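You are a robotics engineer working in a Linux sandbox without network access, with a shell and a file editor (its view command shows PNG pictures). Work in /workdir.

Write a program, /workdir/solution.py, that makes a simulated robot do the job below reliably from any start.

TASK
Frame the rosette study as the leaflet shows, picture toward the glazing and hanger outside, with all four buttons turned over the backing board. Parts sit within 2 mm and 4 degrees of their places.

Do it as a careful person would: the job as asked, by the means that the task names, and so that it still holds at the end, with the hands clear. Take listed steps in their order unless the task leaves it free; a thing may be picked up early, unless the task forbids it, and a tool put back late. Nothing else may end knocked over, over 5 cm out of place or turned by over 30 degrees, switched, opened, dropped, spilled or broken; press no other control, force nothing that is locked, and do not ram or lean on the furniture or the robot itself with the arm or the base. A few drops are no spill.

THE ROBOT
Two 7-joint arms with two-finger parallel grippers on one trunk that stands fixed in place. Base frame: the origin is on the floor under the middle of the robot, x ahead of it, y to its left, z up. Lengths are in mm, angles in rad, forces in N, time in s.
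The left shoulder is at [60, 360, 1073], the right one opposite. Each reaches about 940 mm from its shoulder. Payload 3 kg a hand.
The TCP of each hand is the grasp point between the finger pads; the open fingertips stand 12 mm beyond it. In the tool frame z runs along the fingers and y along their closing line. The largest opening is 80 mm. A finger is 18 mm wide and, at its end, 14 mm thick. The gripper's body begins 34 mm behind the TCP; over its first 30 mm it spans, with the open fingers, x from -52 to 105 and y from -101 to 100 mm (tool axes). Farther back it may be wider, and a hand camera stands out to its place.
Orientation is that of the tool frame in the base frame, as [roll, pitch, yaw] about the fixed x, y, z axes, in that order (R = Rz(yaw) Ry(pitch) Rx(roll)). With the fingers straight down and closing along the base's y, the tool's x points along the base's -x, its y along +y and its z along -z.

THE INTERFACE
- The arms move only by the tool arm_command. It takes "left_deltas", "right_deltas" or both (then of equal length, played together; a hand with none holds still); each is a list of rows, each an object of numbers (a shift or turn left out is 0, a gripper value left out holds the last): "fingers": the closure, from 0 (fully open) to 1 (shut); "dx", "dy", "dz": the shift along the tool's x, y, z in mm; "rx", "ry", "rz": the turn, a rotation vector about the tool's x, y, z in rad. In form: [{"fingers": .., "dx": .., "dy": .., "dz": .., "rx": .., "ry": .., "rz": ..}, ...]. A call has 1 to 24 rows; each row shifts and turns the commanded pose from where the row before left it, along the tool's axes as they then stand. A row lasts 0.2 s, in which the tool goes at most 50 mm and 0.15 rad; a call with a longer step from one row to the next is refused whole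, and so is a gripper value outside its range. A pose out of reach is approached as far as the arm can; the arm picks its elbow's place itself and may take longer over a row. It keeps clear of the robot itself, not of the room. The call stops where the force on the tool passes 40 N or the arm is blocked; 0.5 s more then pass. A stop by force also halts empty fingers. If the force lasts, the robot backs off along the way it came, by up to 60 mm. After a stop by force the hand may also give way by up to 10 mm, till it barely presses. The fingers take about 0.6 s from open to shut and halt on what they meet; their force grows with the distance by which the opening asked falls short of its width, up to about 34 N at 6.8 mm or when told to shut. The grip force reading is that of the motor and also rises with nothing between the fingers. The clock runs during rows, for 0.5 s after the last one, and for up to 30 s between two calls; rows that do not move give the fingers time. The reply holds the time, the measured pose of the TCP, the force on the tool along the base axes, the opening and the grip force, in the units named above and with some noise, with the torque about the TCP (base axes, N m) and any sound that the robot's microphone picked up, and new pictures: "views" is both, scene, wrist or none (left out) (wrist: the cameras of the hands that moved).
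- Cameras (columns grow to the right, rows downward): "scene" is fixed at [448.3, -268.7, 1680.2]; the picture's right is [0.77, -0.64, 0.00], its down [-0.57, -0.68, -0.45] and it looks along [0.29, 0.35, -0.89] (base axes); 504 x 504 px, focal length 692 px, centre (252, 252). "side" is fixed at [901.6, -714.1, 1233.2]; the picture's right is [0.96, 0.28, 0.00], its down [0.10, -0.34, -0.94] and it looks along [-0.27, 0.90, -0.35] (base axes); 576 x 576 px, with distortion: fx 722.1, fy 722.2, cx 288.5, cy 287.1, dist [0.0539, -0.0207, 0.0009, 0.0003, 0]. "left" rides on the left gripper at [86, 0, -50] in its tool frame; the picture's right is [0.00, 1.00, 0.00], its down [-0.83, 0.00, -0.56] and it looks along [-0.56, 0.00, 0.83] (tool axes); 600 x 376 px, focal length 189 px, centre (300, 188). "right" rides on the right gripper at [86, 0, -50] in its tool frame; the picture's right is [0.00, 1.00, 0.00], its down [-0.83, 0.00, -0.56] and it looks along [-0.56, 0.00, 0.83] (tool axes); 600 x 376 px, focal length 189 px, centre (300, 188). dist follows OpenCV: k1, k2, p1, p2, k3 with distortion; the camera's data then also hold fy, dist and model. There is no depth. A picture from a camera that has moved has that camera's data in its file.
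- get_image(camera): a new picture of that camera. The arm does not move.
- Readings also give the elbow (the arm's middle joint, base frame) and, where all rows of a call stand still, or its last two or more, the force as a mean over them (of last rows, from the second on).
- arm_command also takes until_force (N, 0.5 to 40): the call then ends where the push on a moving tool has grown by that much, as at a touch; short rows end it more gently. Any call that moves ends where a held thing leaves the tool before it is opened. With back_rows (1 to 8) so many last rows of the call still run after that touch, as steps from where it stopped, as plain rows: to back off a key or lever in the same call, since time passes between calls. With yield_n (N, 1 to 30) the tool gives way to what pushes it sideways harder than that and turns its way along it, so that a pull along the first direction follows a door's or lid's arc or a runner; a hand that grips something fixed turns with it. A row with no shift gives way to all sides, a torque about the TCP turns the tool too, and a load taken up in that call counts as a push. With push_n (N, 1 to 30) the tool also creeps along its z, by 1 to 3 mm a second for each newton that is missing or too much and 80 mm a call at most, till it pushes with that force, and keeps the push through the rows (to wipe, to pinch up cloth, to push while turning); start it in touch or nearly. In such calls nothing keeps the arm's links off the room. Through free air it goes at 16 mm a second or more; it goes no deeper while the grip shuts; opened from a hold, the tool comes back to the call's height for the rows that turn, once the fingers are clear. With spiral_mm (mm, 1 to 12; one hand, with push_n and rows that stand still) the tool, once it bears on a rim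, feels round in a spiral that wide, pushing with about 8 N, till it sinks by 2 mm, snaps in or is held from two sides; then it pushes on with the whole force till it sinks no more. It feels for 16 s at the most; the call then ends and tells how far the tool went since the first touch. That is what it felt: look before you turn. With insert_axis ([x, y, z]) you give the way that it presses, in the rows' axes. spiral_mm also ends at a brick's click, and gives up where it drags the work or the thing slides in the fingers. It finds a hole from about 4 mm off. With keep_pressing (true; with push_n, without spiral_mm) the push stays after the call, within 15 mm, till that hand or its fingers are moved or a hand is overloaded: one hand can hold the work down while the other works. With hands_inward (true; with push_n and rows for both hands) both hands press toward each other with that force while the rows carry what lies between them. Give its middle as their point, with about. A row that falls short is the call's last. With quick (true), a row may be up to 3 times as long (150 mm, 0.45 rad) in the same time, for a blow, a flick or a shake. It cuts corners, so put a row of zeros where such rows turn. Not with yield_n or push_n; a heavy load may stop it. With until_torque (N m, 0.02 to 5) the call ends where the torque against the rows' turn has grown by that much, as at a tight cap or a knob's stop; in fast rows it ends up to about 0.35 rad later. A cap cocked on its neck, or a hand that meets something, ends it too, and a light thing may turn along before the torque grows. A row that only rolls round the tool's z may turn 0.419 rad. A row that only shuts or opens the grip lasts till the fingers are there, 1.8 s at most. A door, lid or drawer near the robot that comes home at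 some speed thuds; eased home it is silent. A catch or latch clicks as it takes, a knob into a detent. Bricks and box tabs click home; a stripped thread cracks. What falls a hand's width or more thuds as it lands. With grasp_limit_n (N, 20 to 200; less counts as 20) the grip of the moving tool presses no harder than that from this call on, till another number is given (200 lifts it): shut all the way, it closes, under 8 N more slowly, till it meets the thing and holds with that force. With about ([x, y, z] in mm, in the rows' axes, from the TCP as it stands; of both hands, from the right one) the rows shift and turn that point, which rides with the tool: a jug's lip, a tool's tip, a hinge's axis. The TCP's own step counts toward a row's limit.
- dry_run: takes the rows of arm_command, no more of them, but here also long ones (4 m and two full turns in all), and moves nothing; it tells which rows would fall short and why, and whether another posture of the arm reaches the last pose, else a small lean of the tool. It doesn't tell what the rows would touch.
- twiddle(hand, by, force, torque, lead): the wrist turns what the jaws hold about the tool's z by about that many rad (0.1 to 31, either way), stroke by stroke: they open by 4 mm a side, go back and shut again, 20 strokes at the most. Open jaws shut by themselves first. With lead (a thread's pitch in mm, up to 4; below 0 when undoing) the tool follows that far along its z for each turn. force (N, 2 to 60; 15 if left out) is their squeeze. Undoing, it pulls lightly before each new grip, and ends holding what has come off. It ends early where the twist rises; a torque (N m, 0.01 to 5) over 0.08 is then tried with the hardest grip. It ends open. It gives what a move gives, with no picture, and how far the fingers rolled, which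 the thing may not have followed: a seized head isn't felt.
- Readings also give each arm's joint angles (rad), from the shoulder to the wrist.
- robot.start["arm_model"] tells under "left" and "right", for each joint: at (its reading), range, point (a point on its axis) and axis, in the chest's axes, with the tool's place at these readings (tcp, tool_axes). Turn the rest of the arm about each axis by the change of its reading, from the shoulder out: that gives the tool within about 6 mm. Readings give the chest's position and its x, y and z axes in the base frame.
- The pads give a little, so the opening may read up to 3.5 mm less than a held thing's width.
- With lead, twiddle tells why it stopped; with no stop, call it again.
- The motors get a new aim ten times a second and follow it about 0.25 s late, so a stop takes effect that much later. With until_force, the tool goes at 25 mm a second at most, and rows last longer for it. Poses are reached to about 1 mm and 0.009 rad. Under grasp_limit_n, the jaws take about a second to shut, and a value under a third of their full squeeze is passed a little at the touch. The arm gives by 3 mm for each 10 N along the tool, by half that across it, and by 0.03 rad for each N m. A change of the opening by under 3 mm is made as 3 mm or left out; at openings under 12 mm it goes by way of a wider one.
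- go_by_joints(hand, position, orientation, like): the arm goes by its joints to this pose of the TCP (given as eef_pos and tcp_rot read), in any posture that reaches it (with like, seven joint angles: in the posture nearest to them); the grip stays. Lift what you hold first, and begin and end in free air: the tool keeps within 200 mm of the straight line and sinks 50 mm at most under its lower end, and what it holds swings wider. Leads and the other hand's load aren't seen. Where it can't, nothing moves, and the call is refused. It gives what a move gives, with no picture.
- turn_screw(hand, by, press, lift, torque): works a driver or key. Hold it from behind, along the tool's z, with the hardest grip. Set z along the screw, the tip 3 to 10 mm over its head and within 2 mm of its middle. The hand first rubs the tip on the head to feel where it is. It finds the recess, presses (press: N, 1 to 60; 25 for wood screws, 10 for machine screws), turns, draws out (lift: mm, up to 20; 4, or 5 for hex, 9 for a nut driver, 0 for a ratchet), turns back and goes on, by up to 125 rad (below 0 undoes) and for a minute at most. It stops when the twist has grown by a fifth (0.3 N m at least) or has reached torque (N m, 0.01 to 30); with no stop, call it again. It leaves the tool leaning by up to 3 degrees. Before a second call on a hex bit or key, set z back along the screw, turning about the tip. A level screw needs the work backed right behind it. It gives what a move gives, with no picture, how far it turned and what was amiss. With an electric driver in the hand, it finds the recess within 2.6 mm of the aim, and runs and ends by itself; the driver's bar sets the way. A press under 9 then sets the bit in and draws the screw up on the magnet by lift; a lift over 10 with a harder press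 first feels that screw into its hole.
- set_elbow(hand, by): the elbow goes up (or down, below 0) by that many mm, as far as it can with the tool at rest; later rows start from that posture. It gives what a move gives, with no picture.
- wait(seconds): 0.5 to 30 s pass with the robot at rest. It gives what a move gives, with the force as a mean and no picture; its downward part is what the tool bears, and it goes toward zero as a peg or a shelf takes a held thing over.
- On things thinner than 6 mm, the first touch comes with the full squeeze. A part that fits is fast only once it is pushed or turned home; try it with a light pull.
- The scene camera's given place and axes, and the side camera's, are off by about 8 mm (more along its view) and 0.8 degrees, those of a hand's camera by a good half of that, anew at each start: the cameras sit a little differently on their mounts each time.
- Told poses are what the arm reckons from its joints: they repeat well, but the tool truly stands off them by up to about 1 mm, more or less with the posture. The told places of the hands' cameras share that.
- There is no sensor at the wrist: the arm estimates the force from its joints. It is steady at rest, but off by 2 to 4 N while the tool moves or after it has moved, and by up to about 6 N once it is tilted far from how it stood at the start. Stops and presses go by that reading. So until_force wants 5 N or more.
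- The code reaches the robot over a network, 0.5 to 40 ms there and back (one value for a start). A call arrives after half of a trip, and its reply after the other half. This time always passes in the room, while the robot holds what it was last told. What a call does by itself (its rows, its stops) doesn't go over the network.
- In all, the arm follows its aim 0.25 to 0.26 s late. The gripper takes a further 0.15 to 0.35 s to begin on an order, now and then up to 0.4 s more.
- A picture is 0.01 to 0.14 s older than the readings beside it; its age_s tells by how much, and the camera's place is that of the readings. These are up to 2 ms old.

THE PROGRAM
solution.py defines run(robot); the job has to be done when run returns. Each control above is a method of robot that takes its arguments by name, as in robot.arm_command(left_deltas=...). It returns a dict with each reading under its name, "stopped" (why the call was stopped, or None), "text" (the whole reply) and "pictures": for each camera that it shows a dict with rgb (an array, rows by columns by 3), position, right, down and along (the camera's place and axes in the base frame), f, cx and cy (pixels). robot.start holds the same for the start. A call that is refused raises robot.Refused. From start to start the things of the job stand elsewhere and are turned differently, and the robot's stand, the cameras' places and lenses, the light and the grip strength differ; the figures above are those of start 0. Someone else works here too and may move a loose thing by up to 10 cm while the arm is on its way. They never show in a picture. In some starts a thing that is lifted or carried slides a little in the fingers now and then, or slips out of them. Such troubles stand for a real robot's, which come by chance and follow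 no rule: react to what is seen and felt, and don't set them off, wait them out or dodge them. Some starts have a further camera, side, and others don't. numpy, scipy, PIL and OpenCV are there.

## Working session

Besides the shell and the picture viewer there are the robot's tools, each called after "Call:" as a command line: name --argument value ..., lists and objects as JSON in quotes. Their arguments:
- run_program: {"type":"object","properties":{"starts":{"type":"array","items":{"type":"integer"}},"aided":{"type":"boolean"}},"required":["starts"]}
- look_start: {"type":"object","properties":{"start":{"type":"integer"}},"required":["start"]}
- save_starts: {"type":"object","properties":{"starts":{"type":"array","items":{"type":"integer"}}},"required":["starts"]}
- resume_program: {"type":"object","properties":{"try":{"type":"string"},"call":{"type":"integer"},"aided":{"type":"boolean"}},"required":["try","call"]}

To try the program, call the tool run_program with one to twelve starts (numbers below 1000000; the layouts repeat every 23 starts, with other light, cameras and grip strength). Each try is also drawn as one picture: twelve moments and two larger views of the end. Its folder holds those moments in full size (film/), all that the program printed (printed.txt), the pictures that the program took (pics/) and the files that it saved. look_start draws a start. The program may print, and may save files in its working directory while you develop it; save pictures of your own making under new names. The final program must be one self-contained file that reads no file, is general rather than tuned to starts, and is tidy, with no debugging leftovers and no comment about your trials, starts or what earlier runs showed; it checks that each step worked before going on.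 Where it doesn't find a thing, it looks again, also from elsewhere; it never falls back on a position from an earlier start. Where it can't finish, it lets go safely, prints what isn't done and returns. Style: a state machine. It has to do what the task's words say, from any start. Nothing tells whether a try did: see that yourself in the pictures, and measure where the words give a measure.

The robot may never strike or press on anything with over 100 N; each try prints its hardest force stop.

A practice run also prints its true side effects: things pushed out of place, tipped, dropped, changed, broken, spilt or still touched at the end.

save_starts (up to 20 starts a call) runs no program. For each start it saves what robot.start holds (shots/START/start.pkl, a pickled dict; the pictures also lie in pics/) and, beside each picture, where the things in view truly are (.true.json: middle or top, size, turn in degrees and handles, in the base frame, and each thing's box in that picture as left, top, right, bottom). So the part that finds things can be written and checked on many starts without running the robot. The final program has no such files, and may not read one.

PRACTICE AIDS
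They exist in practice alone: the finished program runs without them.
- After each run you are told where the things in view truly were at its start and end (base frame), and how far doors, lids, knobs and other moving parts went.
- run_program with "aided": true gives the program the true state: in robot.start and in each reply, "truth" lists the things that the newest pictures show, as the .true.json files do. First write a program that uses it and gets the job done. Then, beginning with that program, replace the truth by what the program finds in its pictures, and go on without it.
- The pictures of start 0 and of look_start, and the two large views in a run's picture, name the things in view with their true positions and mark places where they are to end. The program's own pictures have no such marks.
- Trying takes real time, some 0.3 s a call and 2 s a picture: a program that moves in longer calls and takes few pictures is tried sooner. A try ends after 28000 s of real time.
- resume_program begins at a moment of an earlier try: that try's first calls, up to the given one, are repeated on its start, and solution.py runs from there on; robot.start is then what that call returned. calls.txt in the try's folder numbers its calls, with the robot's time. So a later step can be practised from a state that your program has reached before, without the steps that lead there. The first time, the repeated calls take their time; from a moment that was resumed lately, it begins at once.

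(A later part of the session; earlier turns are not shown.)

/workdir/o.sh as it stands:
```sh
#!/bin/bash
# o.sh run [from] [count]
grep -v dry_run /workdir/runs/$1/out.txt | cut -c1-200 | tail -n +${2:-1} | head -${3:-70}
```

Call:
run_program --starts '[14,15,17,18,20,21,22,23,24,28,29,33]' --aided true

```text
start 14: the program ran to its end; ended at 284 s after 233 calls; force stops 0; side effects: none; picture: runs/016_start14/film.png
truly, at the start (base frame, mm): picture frame middle [658.0, 21.0, 769.0], turned 53.0 degrees; glazing pane middle [802.0, -178.0, 821.0], turned -19.0 degrees; window mount middle [814.0, -142.0, 821.0], turned -19.0 degrees; rosette study middle [825.0, -110.0, 821.0], turned -19.0 degrees; backing board middle [838.0, -75.0, 821.0], turned -19.0 degrees; back turn button middle [600.0, 53.0, 782.0], turned to 0.0 degrees (shut 0.0, open 90.0); right turn button middle [703.0, 97.0, 782.0], turned to 0.0 degrees (shut 0.0, open 90.0); framing leaflet middle [765.0, 252.0, 893.0], turned -44.0 degrees; left turn button middle [613.0, -55.0, 782.0], turned to 0.0 degrees (shut 0.0, open 90.0); front turn button middle [717.0, -11.0, 782.0], turned to 0.0 degrees (shut 0.0, open 90.0); brush drawer middle [605.0, 167.0, 648.0], slid to 0.0 (shut 0.0, open 300.0)
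truly, at the end (base frame, mm): picture frame middle [656.0, 22.0, 769.0], turned 52.0 degrees; glazing pane middle [656.0, 23.0, 768.0], turned 52.0 degrees; window mount middle [606.0, 49.0, 779.0], turned 37.0 degrees; rosette study middle [825.0, -110.0, 821.0], turned -19.0 degrees; backing board middle [837.0, -75.0, 821.0], turned -19.0 degrees; framing rack middle [821.0, -121.0, 797.0], turned -19.0 degrees; front turn button middle [714.0, -11.0, 782.0], turned to 0.0 degrees (shut 0.0, open 90.0); left turn button middle [610.0, -54.0, 782.0], turned to 0.0 degrees (shut 0.0, open 90.0); right turn button middle [702.0, 97.0, 782.0], turned to 0.0 degrees (shut 0.0, open 90.0); back turn button middle [597.0, 54.0, 782.0], turned to 0.0 degrees (shut 0.0, open 90.0); blank sheet middle [983.0, -304.0, 760.0], its own corners [[871.0, -307.0, 761.0], [996.0, -415.0, 761.0], [1094.0, -302.0, 761.0], [970.0, -193.0, 761.0]], 100% lying open; paper towel middle [1107.0, -89.0, 760.0], its own corners [[1011.0, -68.0, 761.0], [1090.0, -184.0, 760.0], [1202.0, -109.0, 760.0], [1123.0, 7.0, 761.0]], 100% lying open; flower painting middle [1034.0, 87.0, 761.0], its own corners [[921.0, 90.0, 762.0], [1047.0, -22.0, 763.0], [1145.0, 84.0, 762.0], [1025.0, 198.0, 762.0]], 100% lying open; framing leaflet middle [765.0, 252.0, 893.0], turned -44.0 degrees; mixing flap middle [1170.0, -124.0, 772.0], turned to 180.0 degrees (shut 0.0, open 180.0)
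truly, parts that move: back turn button turns from 0 (shut) to 90 (open) degrees: 0 at the start, 0 to 0 on the way, 0 at the end; right turn button turns from 0 (shut) to 90 (open) degrees: 0 at the start, 0 to 0 on the way, 0 at the end; left turn button turns from 0 (shut) to 90 (open) degrees: 0 at the start, 0 to 0 on the way, 0 at the end; front turn button turns from 0 (shut) to 90 (open) degrees: 0 at the start, 0 to 0 on the way, 0 at the end; brush drawer slides from 0 (shut) to 300 (open) mm: 0 at the start, 0 to 0 on the way, 0 at the end; mixing flap turns from 0 (shut) to 180 (open) degrees: 180 at the start, 180 to 180 on the way, 180 at the end
carry: the right hand fell short: None
pick: the window mount doesn't show in its slot
pick: the window mount doesn't show in its slot
pick: the window mount doesn't show in its slot
pick: the left hand has no free way
pick: the left hand has no free way
pick: the left hand has no free way
pick: the left hand has no free way
pick: the left hand has no free way
pick: the left hand has no free way
pick: the window mount doesn't show in its slot
pick: the window mount doesn't show in its slot
pick: the window mount doesn't show in its slot

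start 15: the program ran to its end; ended at 305 s after 196 calls; force stops 0; side effects: none; picture: runs/016_start15/film.png
truly, at the start (base frame, mm): picture frame middle [570.0, 173.0, 769.0], turned 34.0 degrees; glazing pane middle [735.0, -60.0, 821.0], turned -75.0 degrees; window mount middle [771.0, -50.0, 821.0], turned -75.0 degrees; rosette study middle [804.0, -41.0, 821.0], turned -75.0 degrees; backing board middle [840.0, -32.0, 821.0], turned -75.0 degrees; back turn button middle [525.0, 222.0, 782.0], turned to 0.0 degrees (shut 0.0, open 90.0); right turn button middle [637.0, 230.0, 782.0], turned to 0.0 degrees (shut 0.0, open 90.0); left turn button middle [503.0, 115.0, 782.0], turned to 0.0 degrees (shut 0.0, open 90.0); front turn button middle [616.0, 124.0, 782.0], turned to 0.0 degrees (shut 0.0, open 90.0); framing leaflet middle [756.0, 325.0, 893.0], turned -45.0 degrees; brush drawer middle [605.0, 238.0, 648.0], slid to 0.0 (shut 0.0, open 300.0)
truly, at the end (base frame, mm): picture frame middle [577.0, 183.0, 769.0], turned 31.0 degrees; glazing pane middle [576.0, 183.0, 768.0], turned 31.0 degrees; window mount middle [576.0, 184.0, 771.0], turned 31.0 degrees; rosette study middle [577.0, 184.0, 773.0], turned 31.0 degrees; backing board middle [583.0, 161.0, 786.0], turned 35.0 degrees; back turn button middle [534.0, 235.0, 782.0], turned to 0.0 degrees (shut 0.0, open 90.0); left turn button middle [506.0, 129.0, 782.0], turned to 0.0 degrees (shut 0.0, open 90.0); right turn button middle [647.0, 237.0, 782.0], turned to 0.0 degrees (shut 0.0, open 90.0); front turn button middle [619.0, 132.0, 782.0], turned to 0.0 degrees (shut 0.0, open 90.0); framing leaflet middle [756.0, 325.0, 893.0], turned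 -45.0 degrees; brush drawer middle [605.0, 238.0, 648.0], slid to 0.0 (shut 0.0, open 300.0); framing rack middle [755.0, -34.0, 797.0], turned -76.0 degrees
truly, parts that move: back turn button turns from 0 (shut) to 90 (open) degrees: 0 at the start, 0 to 0 on the way, 0 at the end; right turn button turns from 0 (shut) to 90 (open) degrees: 0 at the start, 0 to 0 on the way, 0 at the end; left turn button turns from 0 (shut) to 90 (open) degrees: 0 at the start, 0 to 0 on the way, 0 at the end; front turn button turns from 0 (shut) to 90 (open) degrees: 0 at the start, 0 to 0 on the way, 0 at the end; brush drawer slides from 0 (shut) to 300 (open) mm: 0 at the start, 0 to 0 on the way, 0 at the end
pick: the left hand fell short: stopped in row 4 (left hand): the held thing left the tool; the commanded pose is now the measured one

start 17: the program ran to its end; ended at 243 s after 171 calls; force stops 0; side effects: none; picture: runs/016_start17/film.png
truly, at the start (base frame, mm): picture frame middle [566.0, 183.0, 769.0], turned 99.0 degrees; glazing pane middle [757.0, -63.0, 821.0], turned -52.0 degrees; window mount middle [786.0, -39.0, 821.0], turned -52.0 degrees; rosette study middle [813.0, -18.0, 821.0], turned -52.0 degrees; backing board middle [843.0, 5.0, 821.0], turned -52.0 degrees; framing leaflet middle [756.0, 325.0, 893.0], turned -45.0 degrees; right turn button middle [543.0, 269.0, 782.0], turned to 0.0 degrees (shut 0.0, open 90.0); front turn button middle [630.0, 203.0, 782.0], turned to 0.0 degrees (shut 0.0, open 90.0); back turn button middle [503.0, 163.0, 782.0], turned to 0.0 degrees (shut 0.0, open 90.0); left turn button middle [590.0, 98.0, 782.0], turned to 0.0 degrees (shut 0.0, open 90.0); framing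 rack middle [804.0, -26.0, 797.0], turned -52.0 degrees; brush drawer middle [605.0, 238.0, 648.0], slid to 0.0 (shut 0.0, open 300.0)
truly, at the end (base frame, mm): picture frame middle [573.0, 186.0, 769.0], turned 97.0 degrees; glazing pane middle [574.0, 186.0, 768.0], turned -82.0 degrees; window mount middle [574.0, 185.0, 771.0], turned -83.0 degrees; rosette study middle [574.0, 185.0, 773.0], turned -83.0 degrees; backing board middle [560.0, 194.0, 781.0], turned -80.0 degrees; right turn button middle [552.0, 272.0, 782.0], turned to 0.0 degrees (shut 0.0, open 90.0); back turn button middle [509.0, 168.0, 782.0], turned to -0.0 degrees (shut 0.0, open 90.0); front turn button middle [637.0, 204.0, 782.0], turned to 0.0 degrees (shut 0.0, open 90.0); left turn button middle [594.0, 100.0, 782.0], turned to 0.0 degrees (shut 0.0, open 90.0); framing leaflet middle [756.0, 325.0, 893.0], turned -45.0 degrees; brush drawer middle [605.0, 238.0, 648.0], slid to 0.0 (shut 0.0, open 300.0); framing rack middle [806.0, -23.0, 797.0], turned -51.0 degrees
truly, parts that move: right turn button turns from 0 (shut) to 90 (open) degrees: 0 at the start, 0 to 0 on the way, 0 at the end; front turn button turns from 0 (shut) to 90 (open) degrees: 0 at the start, 0 to 0 on the way, 0 at the end; back turn button turns from 0 (shut) to 90 (open) degrees: 0 at the start, 0 to 0 on the way, -0 at the end; left turn button turns from 0 (shut) to 90 (open) degrees: 0 at the start, 0 to 0 on the way, 0 at the end; brush drawer slides from 0 (shut) to 300 (open) mm: 0 at the start, 0 to 0 on the way, 0 at the end

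start 18: the program ran to its end; ended at 396 s after 291 calls; force stops 0; side effects: none; picture: runs/016_start18/film.png
truly, at the start (base frame, mm): picture frame middle [580.0, -10.0, 769.0], turned 152.0 degrees; glazing pane middle [735.0, -247.0, 821.0], turned -27.0 degrees; window mount middle [752.0, -214.0, 821.0], turned -27.0 degrees; rosette study middle [768.0, -183.0, 821.0], turned -27.0 degrees; backing board middle [785.0, -150.0, 821.0], turned -27.0 degrees; right turn button middle [498.0, 22.0, 782.0], turned to 0.0 degrees (shut 0.0, open 90.0); front turn button middle [602.0, 53.0, 782.0], turned to 0.0 degrees (shut 0.0, open 90.0); back turn button middle [558.0, -73.0, 782.0], turned to 0.0 degrees (shut 0.0, open 90.0); framing leaflet middle [730.0, 151.0, 893.0], turned -45.0 degrees; left turn button middle [663.0, -42.0, 782.0], turned to 0.0 degrees (shut 0.0, open 90.0); framing rack middle [762.0, -194.0, 797.0], turned -27.0 degrees; brush drawer middle [570.0, 61.0, 648.0], slid to 0.0 (shut 0.0, open 300.0)
truly, at the end (base frame, mm): picture frame middle [581.0, -8.0, 769.0], turned 152.0 degrees; glazing pane middle [582.0, -7.0, 768.0], turned -28.0 degrees; window mount middle [652.0, -183.0, 787.0], turned -45.0 degrees; rosette study middle [767.0, -184.0, 821.0], turned -27.0 degrees; backing board middle [784.0, -151.0, 821.0], turned -27.0 degrees; small watercolour block cover middle [387.0, 798.0, 872.0], turned to -0.0 degrees (shut 0.0, open 180.0); small watercolour block middle [389.0, 799.0, 865.0], turned -53.0 degrees
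truly, parts that move: right turn button turns from 0 (shut) to 90 (open) degrees: 0 at the start, 0 to 0 on the way, 0 at the end; front turn button turns from 0 (shut) to 90 (open) degrees: 0 at the start, 0 to 0 on the way, 0 at the end; back turn button turns from 0 (shut) to 90 (open) degrees: 0 at the start, 0 to 0 on the way, 0 at the end; left turn button turns from 0 (shut) to 90 (open) degrees: 0 at the start, 0 to 0 on the way, 0 at the end; brush drawer slides from 0 (shut) to 300 (open) mm: 0 at the start, 0 to 0 on the way, 0 at the end; small watercolour block cover turns from 0 (shut) to 180 (open) degrees: -0 at the start, -0 to -0 on the way, -0 at the end; mixing flap turns from 0 (shut) to 180 (open) degrees: 180 at the start, 180 to 180 on the way, 180 at the end
carry: the right hand fell short: None
pick: the fingers shut to 0.0 mm, which isn't the window mount
pick: the framing rack isn't in sight
pick: the window mount doesn't show in its slot
pick: the framing rack isn't in sight
pick: the left hand has no free way
pick: the left hand has no free way
pick: the left hand has no free way
pick: the left hand has no free way
pick: the fingers shut to 0.0 mm, which isn't the window mount
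pick: the window mount doesn't show in its slot
pick: the left hand has no free way
pick: the left hand has no free way

start 20: the program ran to its end; ended at 352 s after 270 calls; force stops 0; side effects: none; picture: runs/016_start20/film.png
truly, at the start (base frame, mm): picture frame middle [622.0, 64.0, 769.0], turned -66.0 degrees; glazing pane middle [803.0, -182.0, 821.0], turned -41.0 degrees; window mount middle [828.0, -154.0, 821.0], turned -41.0 degrees; rosette study middle [851.0, -128.0, 821.0], turned -41.0 degrees; backing board middle [875.0, -100.0, 821.0], turned -41.0 degrees; left turn button middle [578.0, 140.0, 782.0], turned to 0.0 degrees (shut 0.0, open 90.0); back turn button middle [679.0, 99.0, 782.0], turned to 0.0 degrees (shut 0.0, open 90.0); front turn button middle [566.0, 28.0, 782.0], turned to 0.0 degrees (shut 0.0, open 90.0); framing leaflet middle [827.0, 184.0, 893.0], turned -45.0 degrees; right turn button middle [667.0, -13.0, 782.0], turned to 0.0 degrees (shut 0.0, open 90.0); brush drawer middle [676.0, 96.0, 648.0], slid to 0.0 (shut 0.0, open 300.0)
truly, at the end (base frame, mm): picture frame middle [622.0, 62.0, 769.0], turned -66.0 degrees; glazing pane middle [621.0, 62.0, 768.0], turned 114.0 degrees; window mount middle [629.0, -61.0, 777.0], turned 15.0 degrees; rosette study middle [853.0, -125.0, 821.0], turned -41.0 degrees; backing board middle [877.0, -98.0, 821.0], turned -41.0 degrees; framing rack middle [844.0, -135.0, 797.0], turned -41.0 degrees; right turn button middle [666.0, -15.0, 782.0], turned to 0.0 degrees (shut 0.0, open 90.0); blank sheet middle [1054.0, -374.0, 760.0], its own corners [[942.0, -377.0, 761.0], [1067.0, -485.0, 761.0], [1165.0, -372.0, 761.0], [1041.0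, -264.0, 761.0]], 100% lying open; back turn button middle [678.0, 98.0, 782.0], turned to 0.0 degrees (shut 0.0, open 90.0); paper towel middle [1177.0, -159.0, 760.0], its own corners [[1082.0, -139.0, 761.0], [1161.0, -255.0, 760.0], [1272.0, -179.0, 760.0], [1194.0, -63.0, 761.0]], 100% lying open; flower painting middle [1105.0, 17.0, 761.0], its own corners [[991.0, 19.0, 762.0], [1118.0, -93.0, 763.0], [1216.0, 14.0, 762.0], [1096.0, 127.0, 762.0]], 100% lying open; front turn button middle [565.0, 26.0, 782.0], turned to 0.0 degrees (shut 0.0, open 90.0); framing leaflet middle [827.0, 184.0, 893.0], turned -45.0 degrees; mixing flap middle [1241.0, -194.0, 772.0], turned to 180.0 degrees (shut 0.0, open 180.0); small watercolour block cover middle [493.0, 834.0, 872.0], turned to -0.0 degrees (shut 0.0, open 180.0); brush drawer middle [676.0, 96.0, 648.0], slid to 0.0 (shut 0.0, open 300.0)
truly, parts that move: left turn button turns from 0 (shut) to 90 (open) degrees: 0 at the start, 0 to 0 on the way, 0 at the end; back turn button turns from 0 (shut) to 90 (open) degrees: 0 at the start, 0 to 0 on the way, 0 at the end; front turn button turns from 0 (shut) to 90 (open) degrees: 0 at the start, 0 to 0 on the way, 0 at the end; right turn button turns from 0 (shut) to 90 (open) degrees: 0 at the start, 0 to 0 on the way, 0 at the end; brush drawer slides from 0 (shut) to 300 (open) mm: 0 at the start, 0 to 0 on the way, 0 at the end; small watercolour block cover turns from 0 (shut) to 180 (open) degrees: -0 at the start, -0 to -0 on the way, -0 at the end; mixing flap turns from 0 (shut) to 180 (open) degrees: 180 at the start, 180 to 180 on the way, 180 at the end
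carry: the right hand fell short: None
pick: the window mount doesn't show in its slot
pick: the left hand has no free way
pick: the left hand has no free way
pick: the left hand has no free way
pick: the left hand has no free way
pick: the left hand has no free way
pick: the left hand has no free way
pick: the window mount doesn't show in its slot
pick: the window mount doesn't show in its slot
recover: the right hand fell short: out of reach
pick: the window mount doesn't show in its slot
pick: the window mount doesn't show in its slot

start 21: the program ran to its end; ended at 157 s after 93 calls; force stops 0; side effects: none; picture: runs/016_start21/film.png
truly, at the start (base frame, mm): picture frame middle [633.0, 118.0, 769.0], turned 163.0 degrees; glazing pane middle [750.0, -79.0, 821.0], turned -63.0 degrees; window mount middle [783.0, -62.0, 821.0], turned -63.0 degrees; rosette study middle [814.0, -46.0, 821.0], turned -63.0 degrees; backing board middle [847.0, -29.0, 821.0], turned -63.0 degrees; right turn button middle [546.0, 135.0, 782.0], turned to 0.0 degrees (shut 0.0, open 90.0); front turn button middle [643.0, 184.0, 782.0], turned to 0.0 degrees (shut 0.0, open 90.0); framing leaflet middle [756.0, 325.0, 893.0], turned -45.0 degrees; back turn button middle [623.0, 52.0, 782.0], turned to 0.0 degrees (shut 0.0, open 90.0); left turn button middle [720.0, 102.0, 782.0], turned to 0.0 degrees (shut 0.0, open 90.0); brush drawer middle [605.0, 237.0, 648.0], slid to 0.0 (shut 0.0, open 300.0); framing rack middle [803.0, -52.0, 797.0], turned -63.0 degrees
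truly, at the end (base frame, mm): picture frame middle [633.0, 122.0, 769.0], turned 162.0 degrees; glazing pane middle [634.0, 122.0, 768.0], turned -18.0 degrees; window mount middle [564.0, 119.0, 783.0], turned -17.0 degrees; rosette study middle [816.0, -45.0, 821.0], turned -63.0 degrees; backing board middle [848.0, -29.0, 821.0], turned -63.0 degrees; right turn button middle [547.0, 140.0, 782.0], turned to 0.0 degrees (shut 0.0, open 90.0); back turn button middle [622.0, 56.0, 782.0], turned to 0.0 degrees (shut 0.0, open 90.0); front turn button middle [644.0, 187.0, 782.0], turned to 0.0 degrees (shut 0.0, open 90.0); left turn button middle [720.0, 104.0, 782.0], turned to 0.0 degrees (shut 0.0, open 90.0); framing leaflet middle [756.0, 325.0, 893.0], turned -45.0 degrees
truly, parts that move: right turn button turns from 0 (shut) to 90 (open) degrees: 0 at the start, 0 to 0 on the way, 0 at the end; front turn button turns from 0 (shut) to 90 (open) degrees: 0 at the start, 0 to 0 on the way, 0 at the end; back turn button turns from 0 (shut) to 90 (open) degrees: 0 at the start, 0 to 0 on the way, 0 at the end; left turn button turns from 0 (shut) to 90 (open) degrees: 0 at the start, 0 to 0 on the way, 0 at the end; brush drawer slides from 0 (shut) to 300 (open) mm: 0 at the start, 0 to 0 on the way, 0 at the end; mixing flap turns from 0 (shut) to 180 (open) degrees: 180 at the start, 180 to 180 on the way, 180 at the end
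carry: the left hand fell short: None
The frame, the rack and the leaflet couldn't all be found.

start 22: the program ran to its end; ended at 248 s after 166 calls; force stops 0; side effects: none; picture: runs/016_start22/film.png
truly, at the start (base frame, mm): picture frame middle [736.0, 130.0, 769.0], turned -112.0 degrees; glazing pane middle [710.0, -114.0, 821.0], turned -105.0 degrees; window mount middle [746.0, -123.0, 821.0], turned -105.0 degrees; rosette study middle [780.0, -132.0, 821.0], turned -105.0 degrees; backing board middle [815.0, -142.0, 821.0], turned -105.0 degrees; front turn button middle [671.0, 145.0, 782.0], turned to 0.0 degrees (shut 0.0, open 90.0); left turn button middle [759.0, 215.0, 782.0], turned to 0.0 degrees (shut 0.0, open 90.0); blank sheet middle [730.0, -360.0, 760.0], its own corners [[649.0, -283.0, 761.0], [661.0, -448.0, 761.0], [811.0, -437.0, 761.0], [799.0, -272.0, 761.0]], 100% lying open; framing rack middle [768.0, -129.0, 797.0], turned -105.0 degrees; right turn button middle [713.0, 45.0, 782.0], turned to 0.0 degrees (shut 0.0, open 90.0); back turn button middle [801.0, 115.0, 782.0], turned to 0.0 degrees (shut 0.0, open 90.0); framing leaflet middle [965.0, 195.0, 893.0], turned -90.0 degrees
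truly, at the end (base frame, mm): picture frame middle [692.0, 98.0, 769.0], turned -111.0 degrees; glazing pane middle [692.0, 97.0, 768.0], turned -111.0 degrees; window mount middle [692.0, 99.0, 771.0], turned -111.0 degrees; rosette study middle [692.0, 98.0, 773.0], turned -111.0 degrees; backing board middle [685.0, 58.0, 788.0], turned -128.0 degrees; back turn button middle [757.0, 83.0, 782.0], turned to 0.0 degrees (shut 0.0, open 90.0); left turn button middle [714.0, 184.0, 782.0], turned to 0.0 degrees (shut 0.0, open 90.0); front turn button middle [626.0, 113.0, 782.0], turned to 0.0 degrees (shut 0.0, open 90.0); right turn button middle [669.0, 12.0, 782.0], turned to 0.0 degrees (shut 0.0, open 90.0); framing leaflet middle [965.0, 195.0, 893.0], turned -90.0 degrees; framing rack middle [773.0, -131.0, 797.0], turned -105.0 degrees; brush drawer middle [796.0, 240.0, 648.0], slid to 0.0 (shut 0.0, open 300.0); flower painting middle [1043.0, -120.0, 761.0], its own corners [[964.0, -38.0, 762.0], [975.0, -206.0, 763.0], [1120.0, -200.0, 762.0], [1114.0, -35.0, 762.0]], 100% lying open
truly, parts that move: front turn button turns from 0 (shut) to 90 (open) degrees: 0 at the start, 0 to 0 on the way, 0 at the end; left turn button turns from 0 (shut) to 90 (open) degrees: 0 at the start, 0 to 0 on the way, 0 at the end; right turn button turns from 0 (shut) to 90 (open) degrees: 0 at the start, 0 to 0 on the way, 0 at the end; back turn button turns from 0 (shut) to 90 (open) degrees: 0 at the start, 0 to 0 on the way, 0 at the end; brush drawer slides from 0 (shut) to 300 (open) mm: 0 at the start, 0 to 0 on the way, 0 at the end; mixing flap turns from 0 (shut) to 180 (open) degrees: 180 at the start, 180 to 180 on the way, 180 at the end

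start 23: the program ran to its end; ended at 61 s after 37 calls; force stops 0; side effects: none; picture: runs/016_start23/film.png
truly, at the start (base frame, mm): picture frame middle [651.0, 113.0, 769.0], turned 39.0 degrees; glazing pane middle [787.0, -103.0, 821.0], turned -52.0 degrees; window mount middle [817.0, -80.0, 821.0], turned -52.0 degrees; rosette study middle [844.0, -59.0, 821.0], turned -52.0 degrees; backing board middle [873.0, -36.0, 821.0], turned -52.0 degrees; framing leaflet middle [802.0, 285.0, 893.0], turned -45.0 degrees; back turn button middle [602.0, 158.0, 782.0], turned to 0.0 degrees (shut 0.0, open 90.0); right turn button middle [713.0, 177.0, 782.0], turned to 0.0 degrees (shut 0.0, open 90.0); front turn button middle [701.0, 68.0, 782.0], turned to 0.0 degrees (shut 0.0, open 90.0); left turn button middle [589.0, 50.0, 782.0], turned to 0.0 degrees (shut 0.0, open 90.0); framing rack middle [834.0, -66.0, 797.0], turned -52.0 degrees; brush drawer middle [640.0, 202.0, 648.0], slid to 0.0 (shut 0.0, open 300.0); pencil sketch middle [749.0, 608.0, 760.0], its own corners [[639.0, 625.0, 761.0], [743.0, 497.0, 761.0], [859.0, 592.0, 761.0], [756.0, 720.0, 761.0]], 100% lying open; sketching pencil middle [875.0, 526.0, 764.0], turned 49.0 degrees; mop brush middle [928.0, 486.0, 766.0], turned 48.0 degrees
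truly, at the end (base frame, mm): picture frame middle [652.0, 113.0, 769.0], turned 39.0 degrees; glazing pane middle [613.0, 82.0, 786.0], turned 42.0 degrees; window mount middle [817.0, -79.0, 821.0], turned -52.0 degrees; rosette study middle [845.0, -58.0, 821.0], turned -52.0 degrees; backing board middle [874.0, -35.0, 821.0], turned -52.0 degrees; back turn button middle [602.0, 158.0, 782.0], turned to 0.0 degrees (shut 0.0, open 90.0); right turn button middle [713.0, 176.0, 782.0], turned to 0.0 degrees (shut 0.0, open 90.0); left turn button middle [590.0, 50.0, 782.0], turned to -0.0 degrees (shut 0.0, open 90.0); front turn button middle [701.0, 68.0, 782.0], turned to 0.0 degrees (shut 0.0, open 90.0); framing leaflet middle [802.0, 285.0, 893.0], turned -45.0 degrees; brush drawer middle [640.0, 202.0, 648.0], slid to 0.0 (shut 0.0, open 300.0); framing rack middle [835.0, -66.0, 797.0], turned -52.0 degrees
truly, parts that move: back turn button turns from 0 (shut) to 90 (open) degrees: 0 at the start, 0 to 0 on the way, 0 at the end; right turn button turns from 0 (shut) to 90 (open) degrees: 0 at the start, 0 to 0 on the way, 0 at the end; front turn button turns from 0 (shut) to 90 (open) degrees: 0 at the start, 0 to 0 on the way, 0 at the end; left turn button turns from 0 (shut) to 90 (open) degrees: 0 at the start, 0 to 0 on the way, -0 at the end; brush drawer slides from 0 (shut) to 300 (open) mm: 0 at the start, 0 to 0 on the way, 0 at the end

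start 24: the program ran to its end; ended at 109 s after 71 calls; force stops 0; side effects: none; picture: runs/016_start24/film.png
truly, at the start (base frame, mm): picture frame middle [595.0, 159.0, 769.0], turned -38.0 degrees; glazing pane middle [720.0, -40.0, 821.0], turned -45.0 degrees; window mount middle [747.0, -13.0, 821.0], turned -45.0 degrees; rosette study middle [771.0, 11.0, 821.0], turned -45.0 degrees; backing board middle [797.0, 38.0, 821.0], turned -45.0 degrees; left turn button middle [520.0, 205.0, 782.0], turned to 0.0 degrees (shut 0.0, open 90.0); back turn button middle [628.0, 217.0, 782.0], turned to 0.0 degrees (shut 0.0, open 90.0); framing leaflet middle [721.0, 361.0, 893.0], turned -45.0 degrees; front turn button middle [563.0, 101.0, 782.0], turned to 0.0 degrees (shut 0.0, open 90.0); right turn button middle [671.0, 112.0, 782.0], turned to 0.0 degrees (shut 0.0, open 90.0); framing rack middle [762.0, 2.0, 797.0], turned -45.0 degrees; brush drawer middle [570.0, 273.0, 648.0], slid to 0.0 (shut 0.0, open 300.0)
truly, at the end (base frame, mm): picture frame middle [599.0, 161.0, 769.0], turned -39.0 degrees; glazing pane middle [599.0, 162.0, 768.0], turned -39.0 degrees; window mount middle [581.0, 159.0, 783.0], turned -27.0 degrees; rosette study middle [773.0, 13.0, 821.0], turned -45.0 degrees; backing board middle [797.0, 37.0, 821.0], turned -45.0 degrees; back turn button middle [632.0, 218.0, 782.0], turned to 0.0 degrees (shut 0.0, open 90.0); left turn button middle [524.0, 208.0, 782.0], turned to 0.0 degrees (shut 0.0, open 90.0); front turn button middle [565.0, 103.0, 782.0], turned to 0.0 degrees (shut 0.0, open 90.0); right turn button middle [674.0, 113.0, 782.0], turned to 0.0 degrees (shut 0.0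, open 90.0); framing leaflet middle [721.0, 361.0, 893.0], turned -45.0 degrees; brush drawer middle [570.0, 273.0, 648.0], slid to 0.0 (shut 0.0, open 300.0); framing rack middle [764.0, 5.0, 797.0], turned -45.0 degrees; flower painting middle [999.0, 194.0, 761.0], its own corners [[885.0, 196.0, 762.0], [1012.0, 84.0, 763.0], [1110.0, 191.0, 762.0], [989.0, 304.0, 762.0]], 100% lying open
truly, parts that move: left turn button turns from 0 (shut) to 90 (open) degrees: 0 at the start, 0 to 0 on the way, 0 at the end; back turn button turns from 0 (shut) to 90 (open) degrees: 0 at the start, 0 to 0 on the way, 0 at the end; front turn button turns from 0 (shut) to 90 (open) degrees: 0 at the start, 0 to 0 on the way, 0 at the end; right turn button turns from 0 (shut) to 90 (open) degrees: 0 at the start, 0 to 0 on the way, 0 at the end; brush drawer slides from 0 (shut) to 300 (open) mm: 0 at the start, 0 to 0 on the way, 0 at the end

start 28: the program ran to its end; ended at 63 s after 37 calls; force stops 0; side effects: none; picture: runs/016_start28/film.png
truly, at the start (base frame, mm): picture frame middle [486.0, -218.0, 769.0], turned -155.0 degrees; glazing pane middle [443.0, -499.0, 821.0], turned -72.0 degrees; window mount middle [479.0, -487.0, 821.0], turned -72.0 degrees; rosette study middle [511.0, -476.0, 821.0], turned -72.0 degrees; backing board middle [547.0, -465.0, 821.0], turned -72.0 degrees; front turn button middle [448.0, -162.0, 782.0], turned to 0.0 degrees (shut 0.0, open 90.0); left turn button middle [561.0, -171.0, 782.0], turned to 0.0 degrees (shut 0.0, open 90.0); right turn button middle [411.0, -265.0, 782.0], turned to 0.0 degrees (shut 0.0, open 90.0); back turn button middle [523.0, -273.0, 782.0], turned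 to 0.0 degrees (shut 0.0, open 90.0); framing rack middle [499.0, -480.0, 797.0], turned -72.0 degrees; framing leaflet middle [726.0, -258.0, 893.0], turned -90.0 degrees; brush drawer middle [546.0, -210.0, 648.0], slid to 0.0 (shut 0.0, open 300.0); blank sheet middle [480.0, -810.0, 760.0], its own corners [[399.0, -733.0, 761.0], [411.0, -898.0, 761.0], [560.0, -887.0, 761.0], [549.0, -723.0, 761.0]], 100% lying open
truly, at the end (base frame, mm): picture frame middle [486.0, -218.0, 769.0], turned -155.0 degrees; glazing pane middle [487.0, -199.0, 783.0], turned -154.0 degrees; window mount middle [479.0, -487.0, 821.0], turned -72.0 degrees; rosette study middle [511.0, -476.0, 821.0], turned -72.0 degrees; backing board middle [547.0, -465.0, 821.0], turned -72.0 degrees; left turn button middle [561.0, -171.0, 782.0], turned to 0.0 degrees (shut 0.0, open 90.0); back turn button middle [523.0, -273.0, 782.0], turned to 0.0 degrees (shut 0.0, open 90.0); front turn button middle [448.0, -162.0, 782.0], turned to -0.0 degrees (shut 0.0, open 90.0); right turn button middle [410.0, -265.0, 782.0], turned to 0.0 degrees (shut 0.0, open 90.0); framing leaflet middle [726.0, -258.0, 893.0], turned -90.0 degrees; brush drawer middle [546.0, -210.0, 648.0], slid to 0.0 (shut 0.0, open 300.0); framing rack middle [500.0, -480.0, 797.0], turned -72.0 degrees; sketching pencil middle [940.0, -147.0, 764.0], turned 4.0 degrees
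truly, parts that move: front turn button turns from 0 (shut) to 90 (open) degrees: 0 at the start, 0 to 0 on the way, -0 at the end; left turn button turns from 0 (shut) to 90 (open) degrees: 0 at the start, 0 to 0 on the way, 0 at the end; right turn button turns from 0 (shut) to 90 (open) degrees: 0 at the start, 0 to 0 on the way, 0 at the end; back turn button turns from 0 (shut) to 90 (open) degrees: 0 at the start, 0 to 0 on the way, 0 at the end; brush drawer slides from 0 (shut) to 300 (open) mm: 0 at the start, 0 to 0 on the way, 0 at the end; mixing flap turns from 0 (shut) to 180 (open) degrees: 180 at the start, 180 to 180 on the way, 180 at the end

start 29: the program ran to its end; ended at 269 s after 321 calls; force stops 0; side effects: none; picture: runs/016_start29/film.png
truly, at the start (base frame, mm): picture frame middle [554.0, 124.0, 769.0], turned 102.0 degrees; glazing pane middle [732.0, -129.0, 821.0], turned -26.0 degrees; window mount middle [748.0, -95.0, 821.0], turned -26.0 degrees; rosette study middle [763.0, -64.0, 821.0], turned -26.0 degrees; backing board middle [779.0, -31.0, 821.0], turned -26.0 degrees; framing leaflet middle [721.0, 290.0, 893.0], turned -45.0 degrees; front turn button middle [616.0, 147.0, 782.0], turned to 0.0 degrees (shut 0.0, open 90.0); right turn button middle [525.0, 208.0, 782.0], turned to 0.0 degrees (shut 0.0, open 90.0); left turn button middle [582.0, 40.0, 782.0], turned to 0.0 degrees (shut 0.0, open 90.0); back turn button middle [491.0, 100.0, 782.0], turned to 0.0 degrees (shut 0.0, open 90.0); framing rack middle [758.0, -76.0, 797.0], turned -26.0 degrees; brush drawer middle [570.0, 202.0, 648.0], slid to 0.0 (shut 0.0, open 300.0); kneaded eraser middle [958.0, 334.0, 766.0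]; round brush middle [888.0, 455.0, 764.0], turned 43.0 degrees; sketching pencil middle [804.0, 525.0, 764.0], turned 49.0 degrees
truly, at the end (base frame, mm): picture frame middle [552.0, 122.0, 769.0], turned 102.0 degrees; glazing pane middle [551.0, 122.0, 768.0], turned 102.0 degrees; window mount middle [757.0, -75.0, 841.0], turned -26.0 degrees; rosette study middle [764.0, -63.0, 821.0], turned -26.0 degrees; backing board middle [780.0, -30.0, 821.0], turned -26.0 degrees; left turn button middle [580.0, 38.0, 782.0], turned to 0.0 degrees (shut 0.0, open 90.0); back turn button middle [490.0, 98.0, 782.0], turned to 0.0 degrees (shut 0.0, open 90.0); framing rack middle [758.0, -75.0, 797.0], turned -26.0 degrees
truly, parts that move: front turn button turns from 0 (shut) to 90 (open) degrees: 0 at the start, 0 to 0 on the way, 0 at the end; right turn button turns from 0 (shut) to 90 (open) degrees: 0 at the start, 0 to 0 on the way, 0 at the end; left turn button turns from 0 (shut) to 90 (open) degrees: 0 at the start, 0 to 0 on the way, 0 at the end; back turn button turns from 0 (shut) to 90 (open) degrees: 0 at the start, 0 to 0 on the way, 0 at the end; brush drawer slides from 0 (shut) to 300 (open) mm: 0 at the start, 0 to 0 on the way, 0 at the end; mixing flap turns from 0 (shut) to 180 (open) degrees: 180 at the start, 180 to 180 on the way, 180 at the end
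carry: the right hand fell short: None
survey: the right hand has no free way
survey: the right hand has no free way
survey: the right hand has no free way
survey: the right hand has no free way
survey: the right hand has no free way
survey: the right hand has no free way
survey: the right hand has no free way
survey: the right hand has no free way
survey: the right hand has no free way
survey: the right hand has no free way
survey: the right hand has no free way
survey: the right hand has no free way

start 33: the program ran to its end; ended at 255 s after 139 calls; force stops 0; side effects: none; picture: runs/016_start33/film.png
truly, at the start (base frame, mm): picture frame middle [487.0, -285.0, 769.0], turned -99.0 degrees; glazing pane middle [428.0, -594.0, 821.0], turned -84.0 degrees; window mount middle [465.0, -590.0, 821.0], turned -84.0 degrees; rosette study middle [499.0, -586.0, 821.0], turned -84.0 degrees; backing board middle [536.0, -582.0, 821.0], turned -84.0 degrees; right turn button middle [483.0, -373.0, 782.0], turned to 0.0 degrees (shut 0.0, open 90.0); front turn button middle [421.0, -284.0, 782.0], turned to 0.0 degrees (shut 0.0, open 90.0); framing leaflet middle [714.0, -261.0, 893.0], turned -91.0 degrees; back turn button middle [554.0, -285.0, 782.0], turned to 0.0 degrees (shut 0.0, open 90.0); left turn button middle [491.0, -196.0, 782.0], turned to 0.0 degrees (shut 0.0, open 90.0); framing rack middle [487.0, -587.0, 797.0], turned -84.0 degrees
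truly, at the end (base frame, mm): picture frame middle [491.0, -286.0, 769.0], turned -98.0 degrees; glazing pane middle [492.0, -285.0, 768.0], turned -98.0 degrees; window mount middle [466.0, -590.0, 821.0], turned -83.0 degrees; rosette study middle [500.0, -586.0, 821.0], turned -83.0 degrees; backing board middle [537.0, -581.0, 821.0], turned -83.0 degrees; framing rack middle [488.0, -587.0, 797.0], turned -83.0 degrees; right turn button middle [489.0, -374.0, 782.0], turned to 0.0 degrees (shut 0.0, open 90.0); blank sheet middle [480.0, -810.0, 760.0], its own corners [[399.0, -733.0, 761.0], [411.0, -898.0, 761.0], [561.0, -887.0, 761.0], [549.0, -722.0, 761.0]], 100% lying open; front turn button middle [424.0, -287.0, 782.0], turned to 0.0 degrees (shut 0.0, open 90.0); back turn button middle [558.0, -285.0, 782.0], turned to 0.0 degrees (shut 0.0, open 90.0); paper towel middle [720.0, -745.0, 760.0], its own corners [[667.0, -664.0, 761.0], [640.0, -801.0, 760.0], [773.0, -827.0, 760.0], [799.0, -689.0, 761.0]], 100% lying open; flower painting middle [793.0, -570.0, 761.0], its own corners [[714.0, -488.0, 762.0], [725.0, -656.0, 763.0], [870.0, -650.0, 762.0], [864.0, -485.0, 762.0]], 100% lying open; left turn button middle [493.0, -197.0, 782.0], turned to 0.0 degrees (shut 0.0, open 90.0); framing leaflet middle [714.0, -261.0, 893.0], turned -91.0 degrees; mixing flap middle [740.0, -815.0, 772.0], turned to 180.0 degrees (shut 0.0, open 180.0); bronze pan middle [811.0, -725.0, 767.0], turned -90.0 degrees
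truly, parts that move: right turn button turns from 0 (shut) to 90 (open) degrees: 0 at the start, 0 to 0 on the way, 0 at the end; front turn button turns from 0 (shut) to 90 (open) degrees: 0 at the start, 0 to 0 on the way, 0 at the end; back turn button turns from 0 (shut) to 90 (open) degrees: 0 at the start, 0 to 0 on the way, 0 at the end; left turn button turns from 0 (shut) to 90 (open) degrees: 0 at the start, 0 to 0 on the way, 0 at the end; brush drawer slides from 0 (shut) to 300 (open) mm: 0 at the start, 0 to 0 on the way, 0 at the end; mixing flap turns from 0 (shut) to 180 (open) degrees: 180 at the start, 180 to 180 on the way, 180 at the end
lower: the right hand fell short: out of reach
pick: the glazing pane doesn't show in its slot
pick: the glazing pane doesn't show in its slot
pick: the glazing pane doesn't show in its slot
pick: the glazing pane doesn't show in its slot
pick: the glazing pane doesn't show in its slot
pick: the glazing pane doesn't show in its slot
pick: the glazing pane doesn't show in its slot
pick: the glazing pane doesn't show in its slot
pick: the fingers shut to 0.0 mm, which isn't the glazing pane
CRASH
```

```bash
cd /workdir && for d in runs/016_*; do echo $d $(grep -h "NOTE\|PRINT\|Error" $d/out.txt | sed "s/'name': //; s/'size.*'yaw'/yaw/; s/NOTE//" | cut -c1-220); done
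```

```text
runs/016_start14 [ 63 103] drop 1 row 12 0.61 [ 68 111] PRINT carry: the right hand fell short: None [ 75 127] PRINT pick: the window mount doesn't show in its slot [ 83 142] PRINT pick: the window mount doesn't show in its slot [ 91 158] PRINT pick: the window mount doesn't show in its slot [124 190] PRINT pick: the left hand has no free way [142 196] PRINT pick: the left hand has no free way [158 196] PRINT pick: the left hand has no free way [175 196] PRINT pick: the left hand has no free way [191 196] PRINT pick: the left hand has no free way [208 196] PRINT pick: the left hand has no free way [217 257] PRINT pick: the window mount doesn't show in its slot [225 271] PRINT pick: the window mount doesn't show in its slot [233 284] PRINT pick: the window mount doesn't show in its slot
runs/016_start15 [ 71 111] PRINT pick: the left hand fell short: stopped in row 4 (left hand): the held thing left the tool; the commanded pose is now the measured one [187 292] drop 3 row 18 0.99 [196 305] lies {'backing board', 'centre': [583.0, 161.0, 786.0], yaw: 35.0, 'tilt': 8, 'foot_top_z': [774.0, 798.0]} rack [-233. -118.9 26. ] frame [ -5.1 -20.6 8. ]
runs/016_start17 [162 229] drop 3 row 8 1.14 [171 243] lies {'backing board', 'centre': [560.0, 194.0, 781.0], yaw: -80.0, 'tilt': 3, 'foot_top_z': [774.0, 788.0]} rack [-324.9 -52.5 21. ] frame [ 9.9 12.6 3. ]
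runs/016_start18 [ 67 105] drop 1 row 2 0.21 [ 72 111] PRINT carry: the right hand fell short: None [ 83 135] PRINT pick: the fingers shut to 0.0 mm, which isn't the window mount [ 99 169] PRINT pick: the framing rack isn't in sight [108 185] PRINT pick: the window mount doesn't show in its slot [124 219] PRINT pick: the framing rack isn't in sight [158 250] PRINT pick: the left hand has no free way [176 256] PRINT pick: the left hand has no free way [192 256] PRINT pick: the left hand has no free way [209 256] PRINT pick: the left hand has no free way [226 309] PRINT pick: the fingers shut to 0.0 mm, which isn't the window mount [247 348] PRINT pick: the window mount doesn't show in its slot [276 385] PRINT pick: the left hand has no free way [291 387] PRINT pick: the left hand has no free way
runs/016_start20 [ 63 107] drop 1 row 10 0.38 [ 68 116] PRINT carry: the right hand fell short: None [ 86 152] PRINT pick: the window mount doesn't show in its slot [124 198] PRINT pick: the left hand has no free way [142 205] PRINT pick: the left hand has no free way [158 205] PRINT pick: the left hand has no free way [175 205] PRINT pick: the left hand has no free way [191 205] PRINT pick: the left hand has no free way [208 205] PRINT pick: the left hand has no free way [221 270] PRINT pick: the window mount doesn't show in its slot [240 303] gone picture frame [243 303] PRINT pick: the window mount doesn't show in its slot [244 307] PRINT recover: the right hand fell short: out of reach [251 317] PRINT pick: the window mount doesn't show in its slot [270 352] PRINT pick: the window mount doesn't show in its slot
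runs/016_start21 [ 61 97] drop 1 row 8 0.62 [ 66 104] PRINT carry: the left hand fell short: None [ 93 156] PRINT The frame, the rack and the leaflet couldn't all be found.
runs/016_start22 [157 236] drop 3 row 5 0.63 [166 248] lies {'backing board', 'centre': [685.0, 58.0, 788.0], yaw: -128.0, 'tilt': 10, 'foot_top_z': [774.0, 802.0]} rack [-159.4 -132.7 28. ] frame [-40.2 -7.1 10. ]
runs/016_start23 [ 28 48] drop 0 row 15 0.84 [ 37 61] lies {'glazing pane', 'centre': [613.0, 82.0, 786.0], yaw: 42.0, 'tilt': 11, 'foot_top_z': [767.0, 805.0]} rack [-253.9 -85.3 26. ] frame [-50.5 1.4 8. ]
runs/016_start24 [ 62 97] drop 1 row 7 0.7 [ 71 109] lies {'window mount', 'centre': [581.0, 159.0, 783.0], yaw: -27.0, 'tilt': 8, 'foot_top_z': [769.0, 796.0]} rack [-238.6 -18.3 23. ] frame [12.1 13.7 5. ]
runs/016_start28 [ 28 49] drop 0 row 16 1.14 [ 37 64] lies {'glazing pane', 'centre': [487.0, -199.0, 783.0], yaw: -154.0, 'tilt': 15, 'foot_top_z': [760.0, 806.0]} rack [-271.2 71.1 23. ] frame [ 8.9 16.2 5. ]
runs/016_start29 [ 64 110] drop 1 row 2 0.08 [ 69 118] PRINT carry: the right hand fell short: None [ 90 131] PRINT survey: the right hand has no free way [111 144] PRINT survey: the right hand has no free way [132 158] PRINT survey: the right hand has no free way [153 171] PRINT survey: the right hand has no free way [174 184] PRINT survey: the right hand has no free way [195 196] PRINT survey: the right hand has no free way [216 208] PRINT survey: the right hand has no free way [237 220] PRINT survey: the right hand has no free way [258 232] PRINT survey: the right hand has no free way [279 244] PRINT survey: the right hand has no free way [300 256] PRINT survey: the right hand has no free way [321 268] PRINT survey: the right hand has no free way
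runs/016_start33 [ 41 69] PRINT lower: the right hand fell short: out of reach [ 53 91] PRINT pick: the glazing pane doesn't show in its slot [ 62 111] PRINT pick: the glazing pane doesn't show in its slot [ 71 130] PRINT pick: the glazing pane doesn't show in its slot [ 80 149] PRINT pick: the glazing pane doesn't show in its slot [ 89 167] PRINT pick: the glazing pane doesn't show in its slot [102 188] PRINT pick: the glazing pane doesn't show in its slot [112 211] PRINT pick: the glazing pane doesn't show in its slot [121 227] PRINT pick: the glazing pane doesn't show in its slot [134 252] PRINT pick: the fingers shut to 0.0 mm, which isn't the glazing pane ValueError: need at least one array to concatenate
```

```bash
cd /workdir && ./o.sh 016_start33 9 14 | cut -c1-330; grep -h "^\[ 41" runs/016_start33/out.txt | head -2; tail -12 runs/016_start33/out.txt | cut -c1-150; echo; grep dry_run runs/016_start14/out.txt | sed -n '1p;2p;16p' | cut -c1-330; grep -n "PICK\|CALIB" runs/016_start14/out.txt | sed -n 4,9p; grep dry_run runs/016_start29/out.txt | sed -n '1p;8p' | cut -c1-330;  ./o.sh 016_start29 28 14
```

```text
[ 18    30] PICK glazing pane right u42 g0 h180
[ 22    40]   see  rack 0.81 moved 2.4 err [0.7 1.3 0.  0.5]
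[ 22    40]   sheet 0.82 at [ 429.  -594.6  820.9] true [428.0, -594.0, 821.0] yaw -84.0 tilt 93 z [768.0, 874.0]
[ 25    45]   trim left [-0.1  0.3 -0.8 -0.4 -0.1 -0.4]
[ 27    48] CARRY 
[ 30    51]   see frame 0.90 moved 0.4 err [-0.1  1.7  0.  -0. ]
[ 30    51] STAND 
[ 33    55]   trim left [ 0.5 -0.3 -0.8  0.4 -0.2 -0.2]
[ 34    58]   touch short 1.7 True [-0.2, 1.5, -1.2]
[ 38    61]   see frame 0.92 moved 2.0 err [0.2 2.1 0.  0.3]
[ 38    61]   sheet 0.88 at [ 507.2 -287.5  807.5] true [505.0, -287.0, 807.0] yaw -99.0 tilt 48 z [767.0, 847.0]
[ 38    61]   leaning [-0.8 -1.7  0.4]
[ 38    61] LOWER 
[ 41    69]   ! arm_command right hand out of reach, approached as far as the arm can: row 2 (row 2: joint 1, 3 at its end (1 is at the shoulder); short by 11.0 mm and 0.017 rad)
[ 41    69]   ! arm_command right hand out of reach, approached as far as the arm can: row 2 (row 2: joint 1, 3 at its end (1 is at the shoulder); short by 11.0 mm and 0.017 rad)
[ 41    69] PRINT lower: the right hand fell short: out of reach
                   ~~~~~~^^^^^^^^^^^^^^^^^^^^^^^^^^^
  File "/workdir/prog.py", line 585, in refine
    pose = pose @ nudge(fit([trace_thing(thing, view, pose, others)], lambda p: [local @ nudge(p)], spread, reaches))
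                             ~~~~~~~~~~~^^^^^^^^^^^^^^^^^^^^^^^^^^^
  File "/workdir/prog.py", line 562, in trace_thing
    return Trace(view, pose, lines, shaded, thing.solid().at(pose) + others)
  File "/workdir/prog.py", line 500, in __init__
    share = np.concatenate([np.linspace(0, 1, count + 2)[1:-1] for count in counts])[:, None]
            ~~~~~~~~~~~~~~^^^^^^^^^^^^^^^^^^^^^^^^^^^^^^^^^^^^^^^^^^^^^^^^^^^^^^^^^^
ValueError: need at least one array to concatenate

[139   255] real 601s cpu 155s

[111   190]   ! dry_run left hand would fall short: row 16, 17, 18, 19, 20, 21, 22 (row 16: the arm is stretched; short by 6.0 mm and 0.07 rad; no clear posture reaches the last pose from here)
[112   190]   ! dry_run left hand would fall short: row 17, 18, 19, 20, 21, 22, 23 (row 17: the arm is stretched; short by 7.0 mm and 0.07 rad; no clear posture reaches the last pose from here)
[130   196]   ! dry_run left hand would fall short: row 20, 21, 22, 23, 24 (row 20: the arm is stretched; short by 8.0 mm and 0.07 rad; no clear posture reaches the last pose from here)
39:[ 71   111] PICK window mount right u-42 g0 h0
45:[ 79   130] PICK window mount right u-42 g-15 h0
51:[ 87   145] PICK window mount right u-42 g0 h0
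57:[ 95   161] CALIBRATE 
63:[110   190] PICK window mount left u-42 g0 h0
84:[128   196] PICK window mount left u-42 g-15 h0
[ 75   131]   ! dry_run right hand would fall short: row 6, 7, 8, 9, 10, 11, 12, 13, 14, 15, 16, 17, 18, 19, 20, 21, 22, 23, 24 (row 6: joint 2, 7 at its end (1 is at the shoulder); short by 16.0 mm and 0.14 rad; another posture of the arm reaches the last pose)
[ 82   131]   ! dry_run right hand would fall short: row 8, 9, 10, 11, 12, 13, 14, 15, 16, 17, 18, 19, 20, 21, 22, 23, 24 (row 8: joint 2, 7 at its end (1 is at the shoulder); short by 6.0 mm and 0.07 rad; another posture of the arm reaches the last pose)
[ 58   101]   see  rack 0.79 moved 0.4 err [ 1.2 -0.4  0.   0.1]
[ 58   101]   sheet 0.71 at [749.  -95.4 820.8] true [748.0, -95.0, 821.0] yaw -26.0 tilt 95 z [768.0, 874.0]
[ 63   110] CARRY 
[ 64   110] NOTE drop 1 row 2 0.08
[ 65   112]   ! arm_command heard: thud
[ 69   118] PRINT carry: the right hand fell short: None
[ 69   118] RECOVER 
[ 69   118] SURVEY 
[ 72   118]   survey picture frame False 
[ 72   118]   survey framing rack False 
[ 72   118]   survey leaflet True ('err', array([ 8.5, -4.6,  0. , -0. ]))
[ 90   131] PRINT survey: the right hand has no free way
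[ 90   131] RECOVER 
[ 90   131] SURVEY 
```

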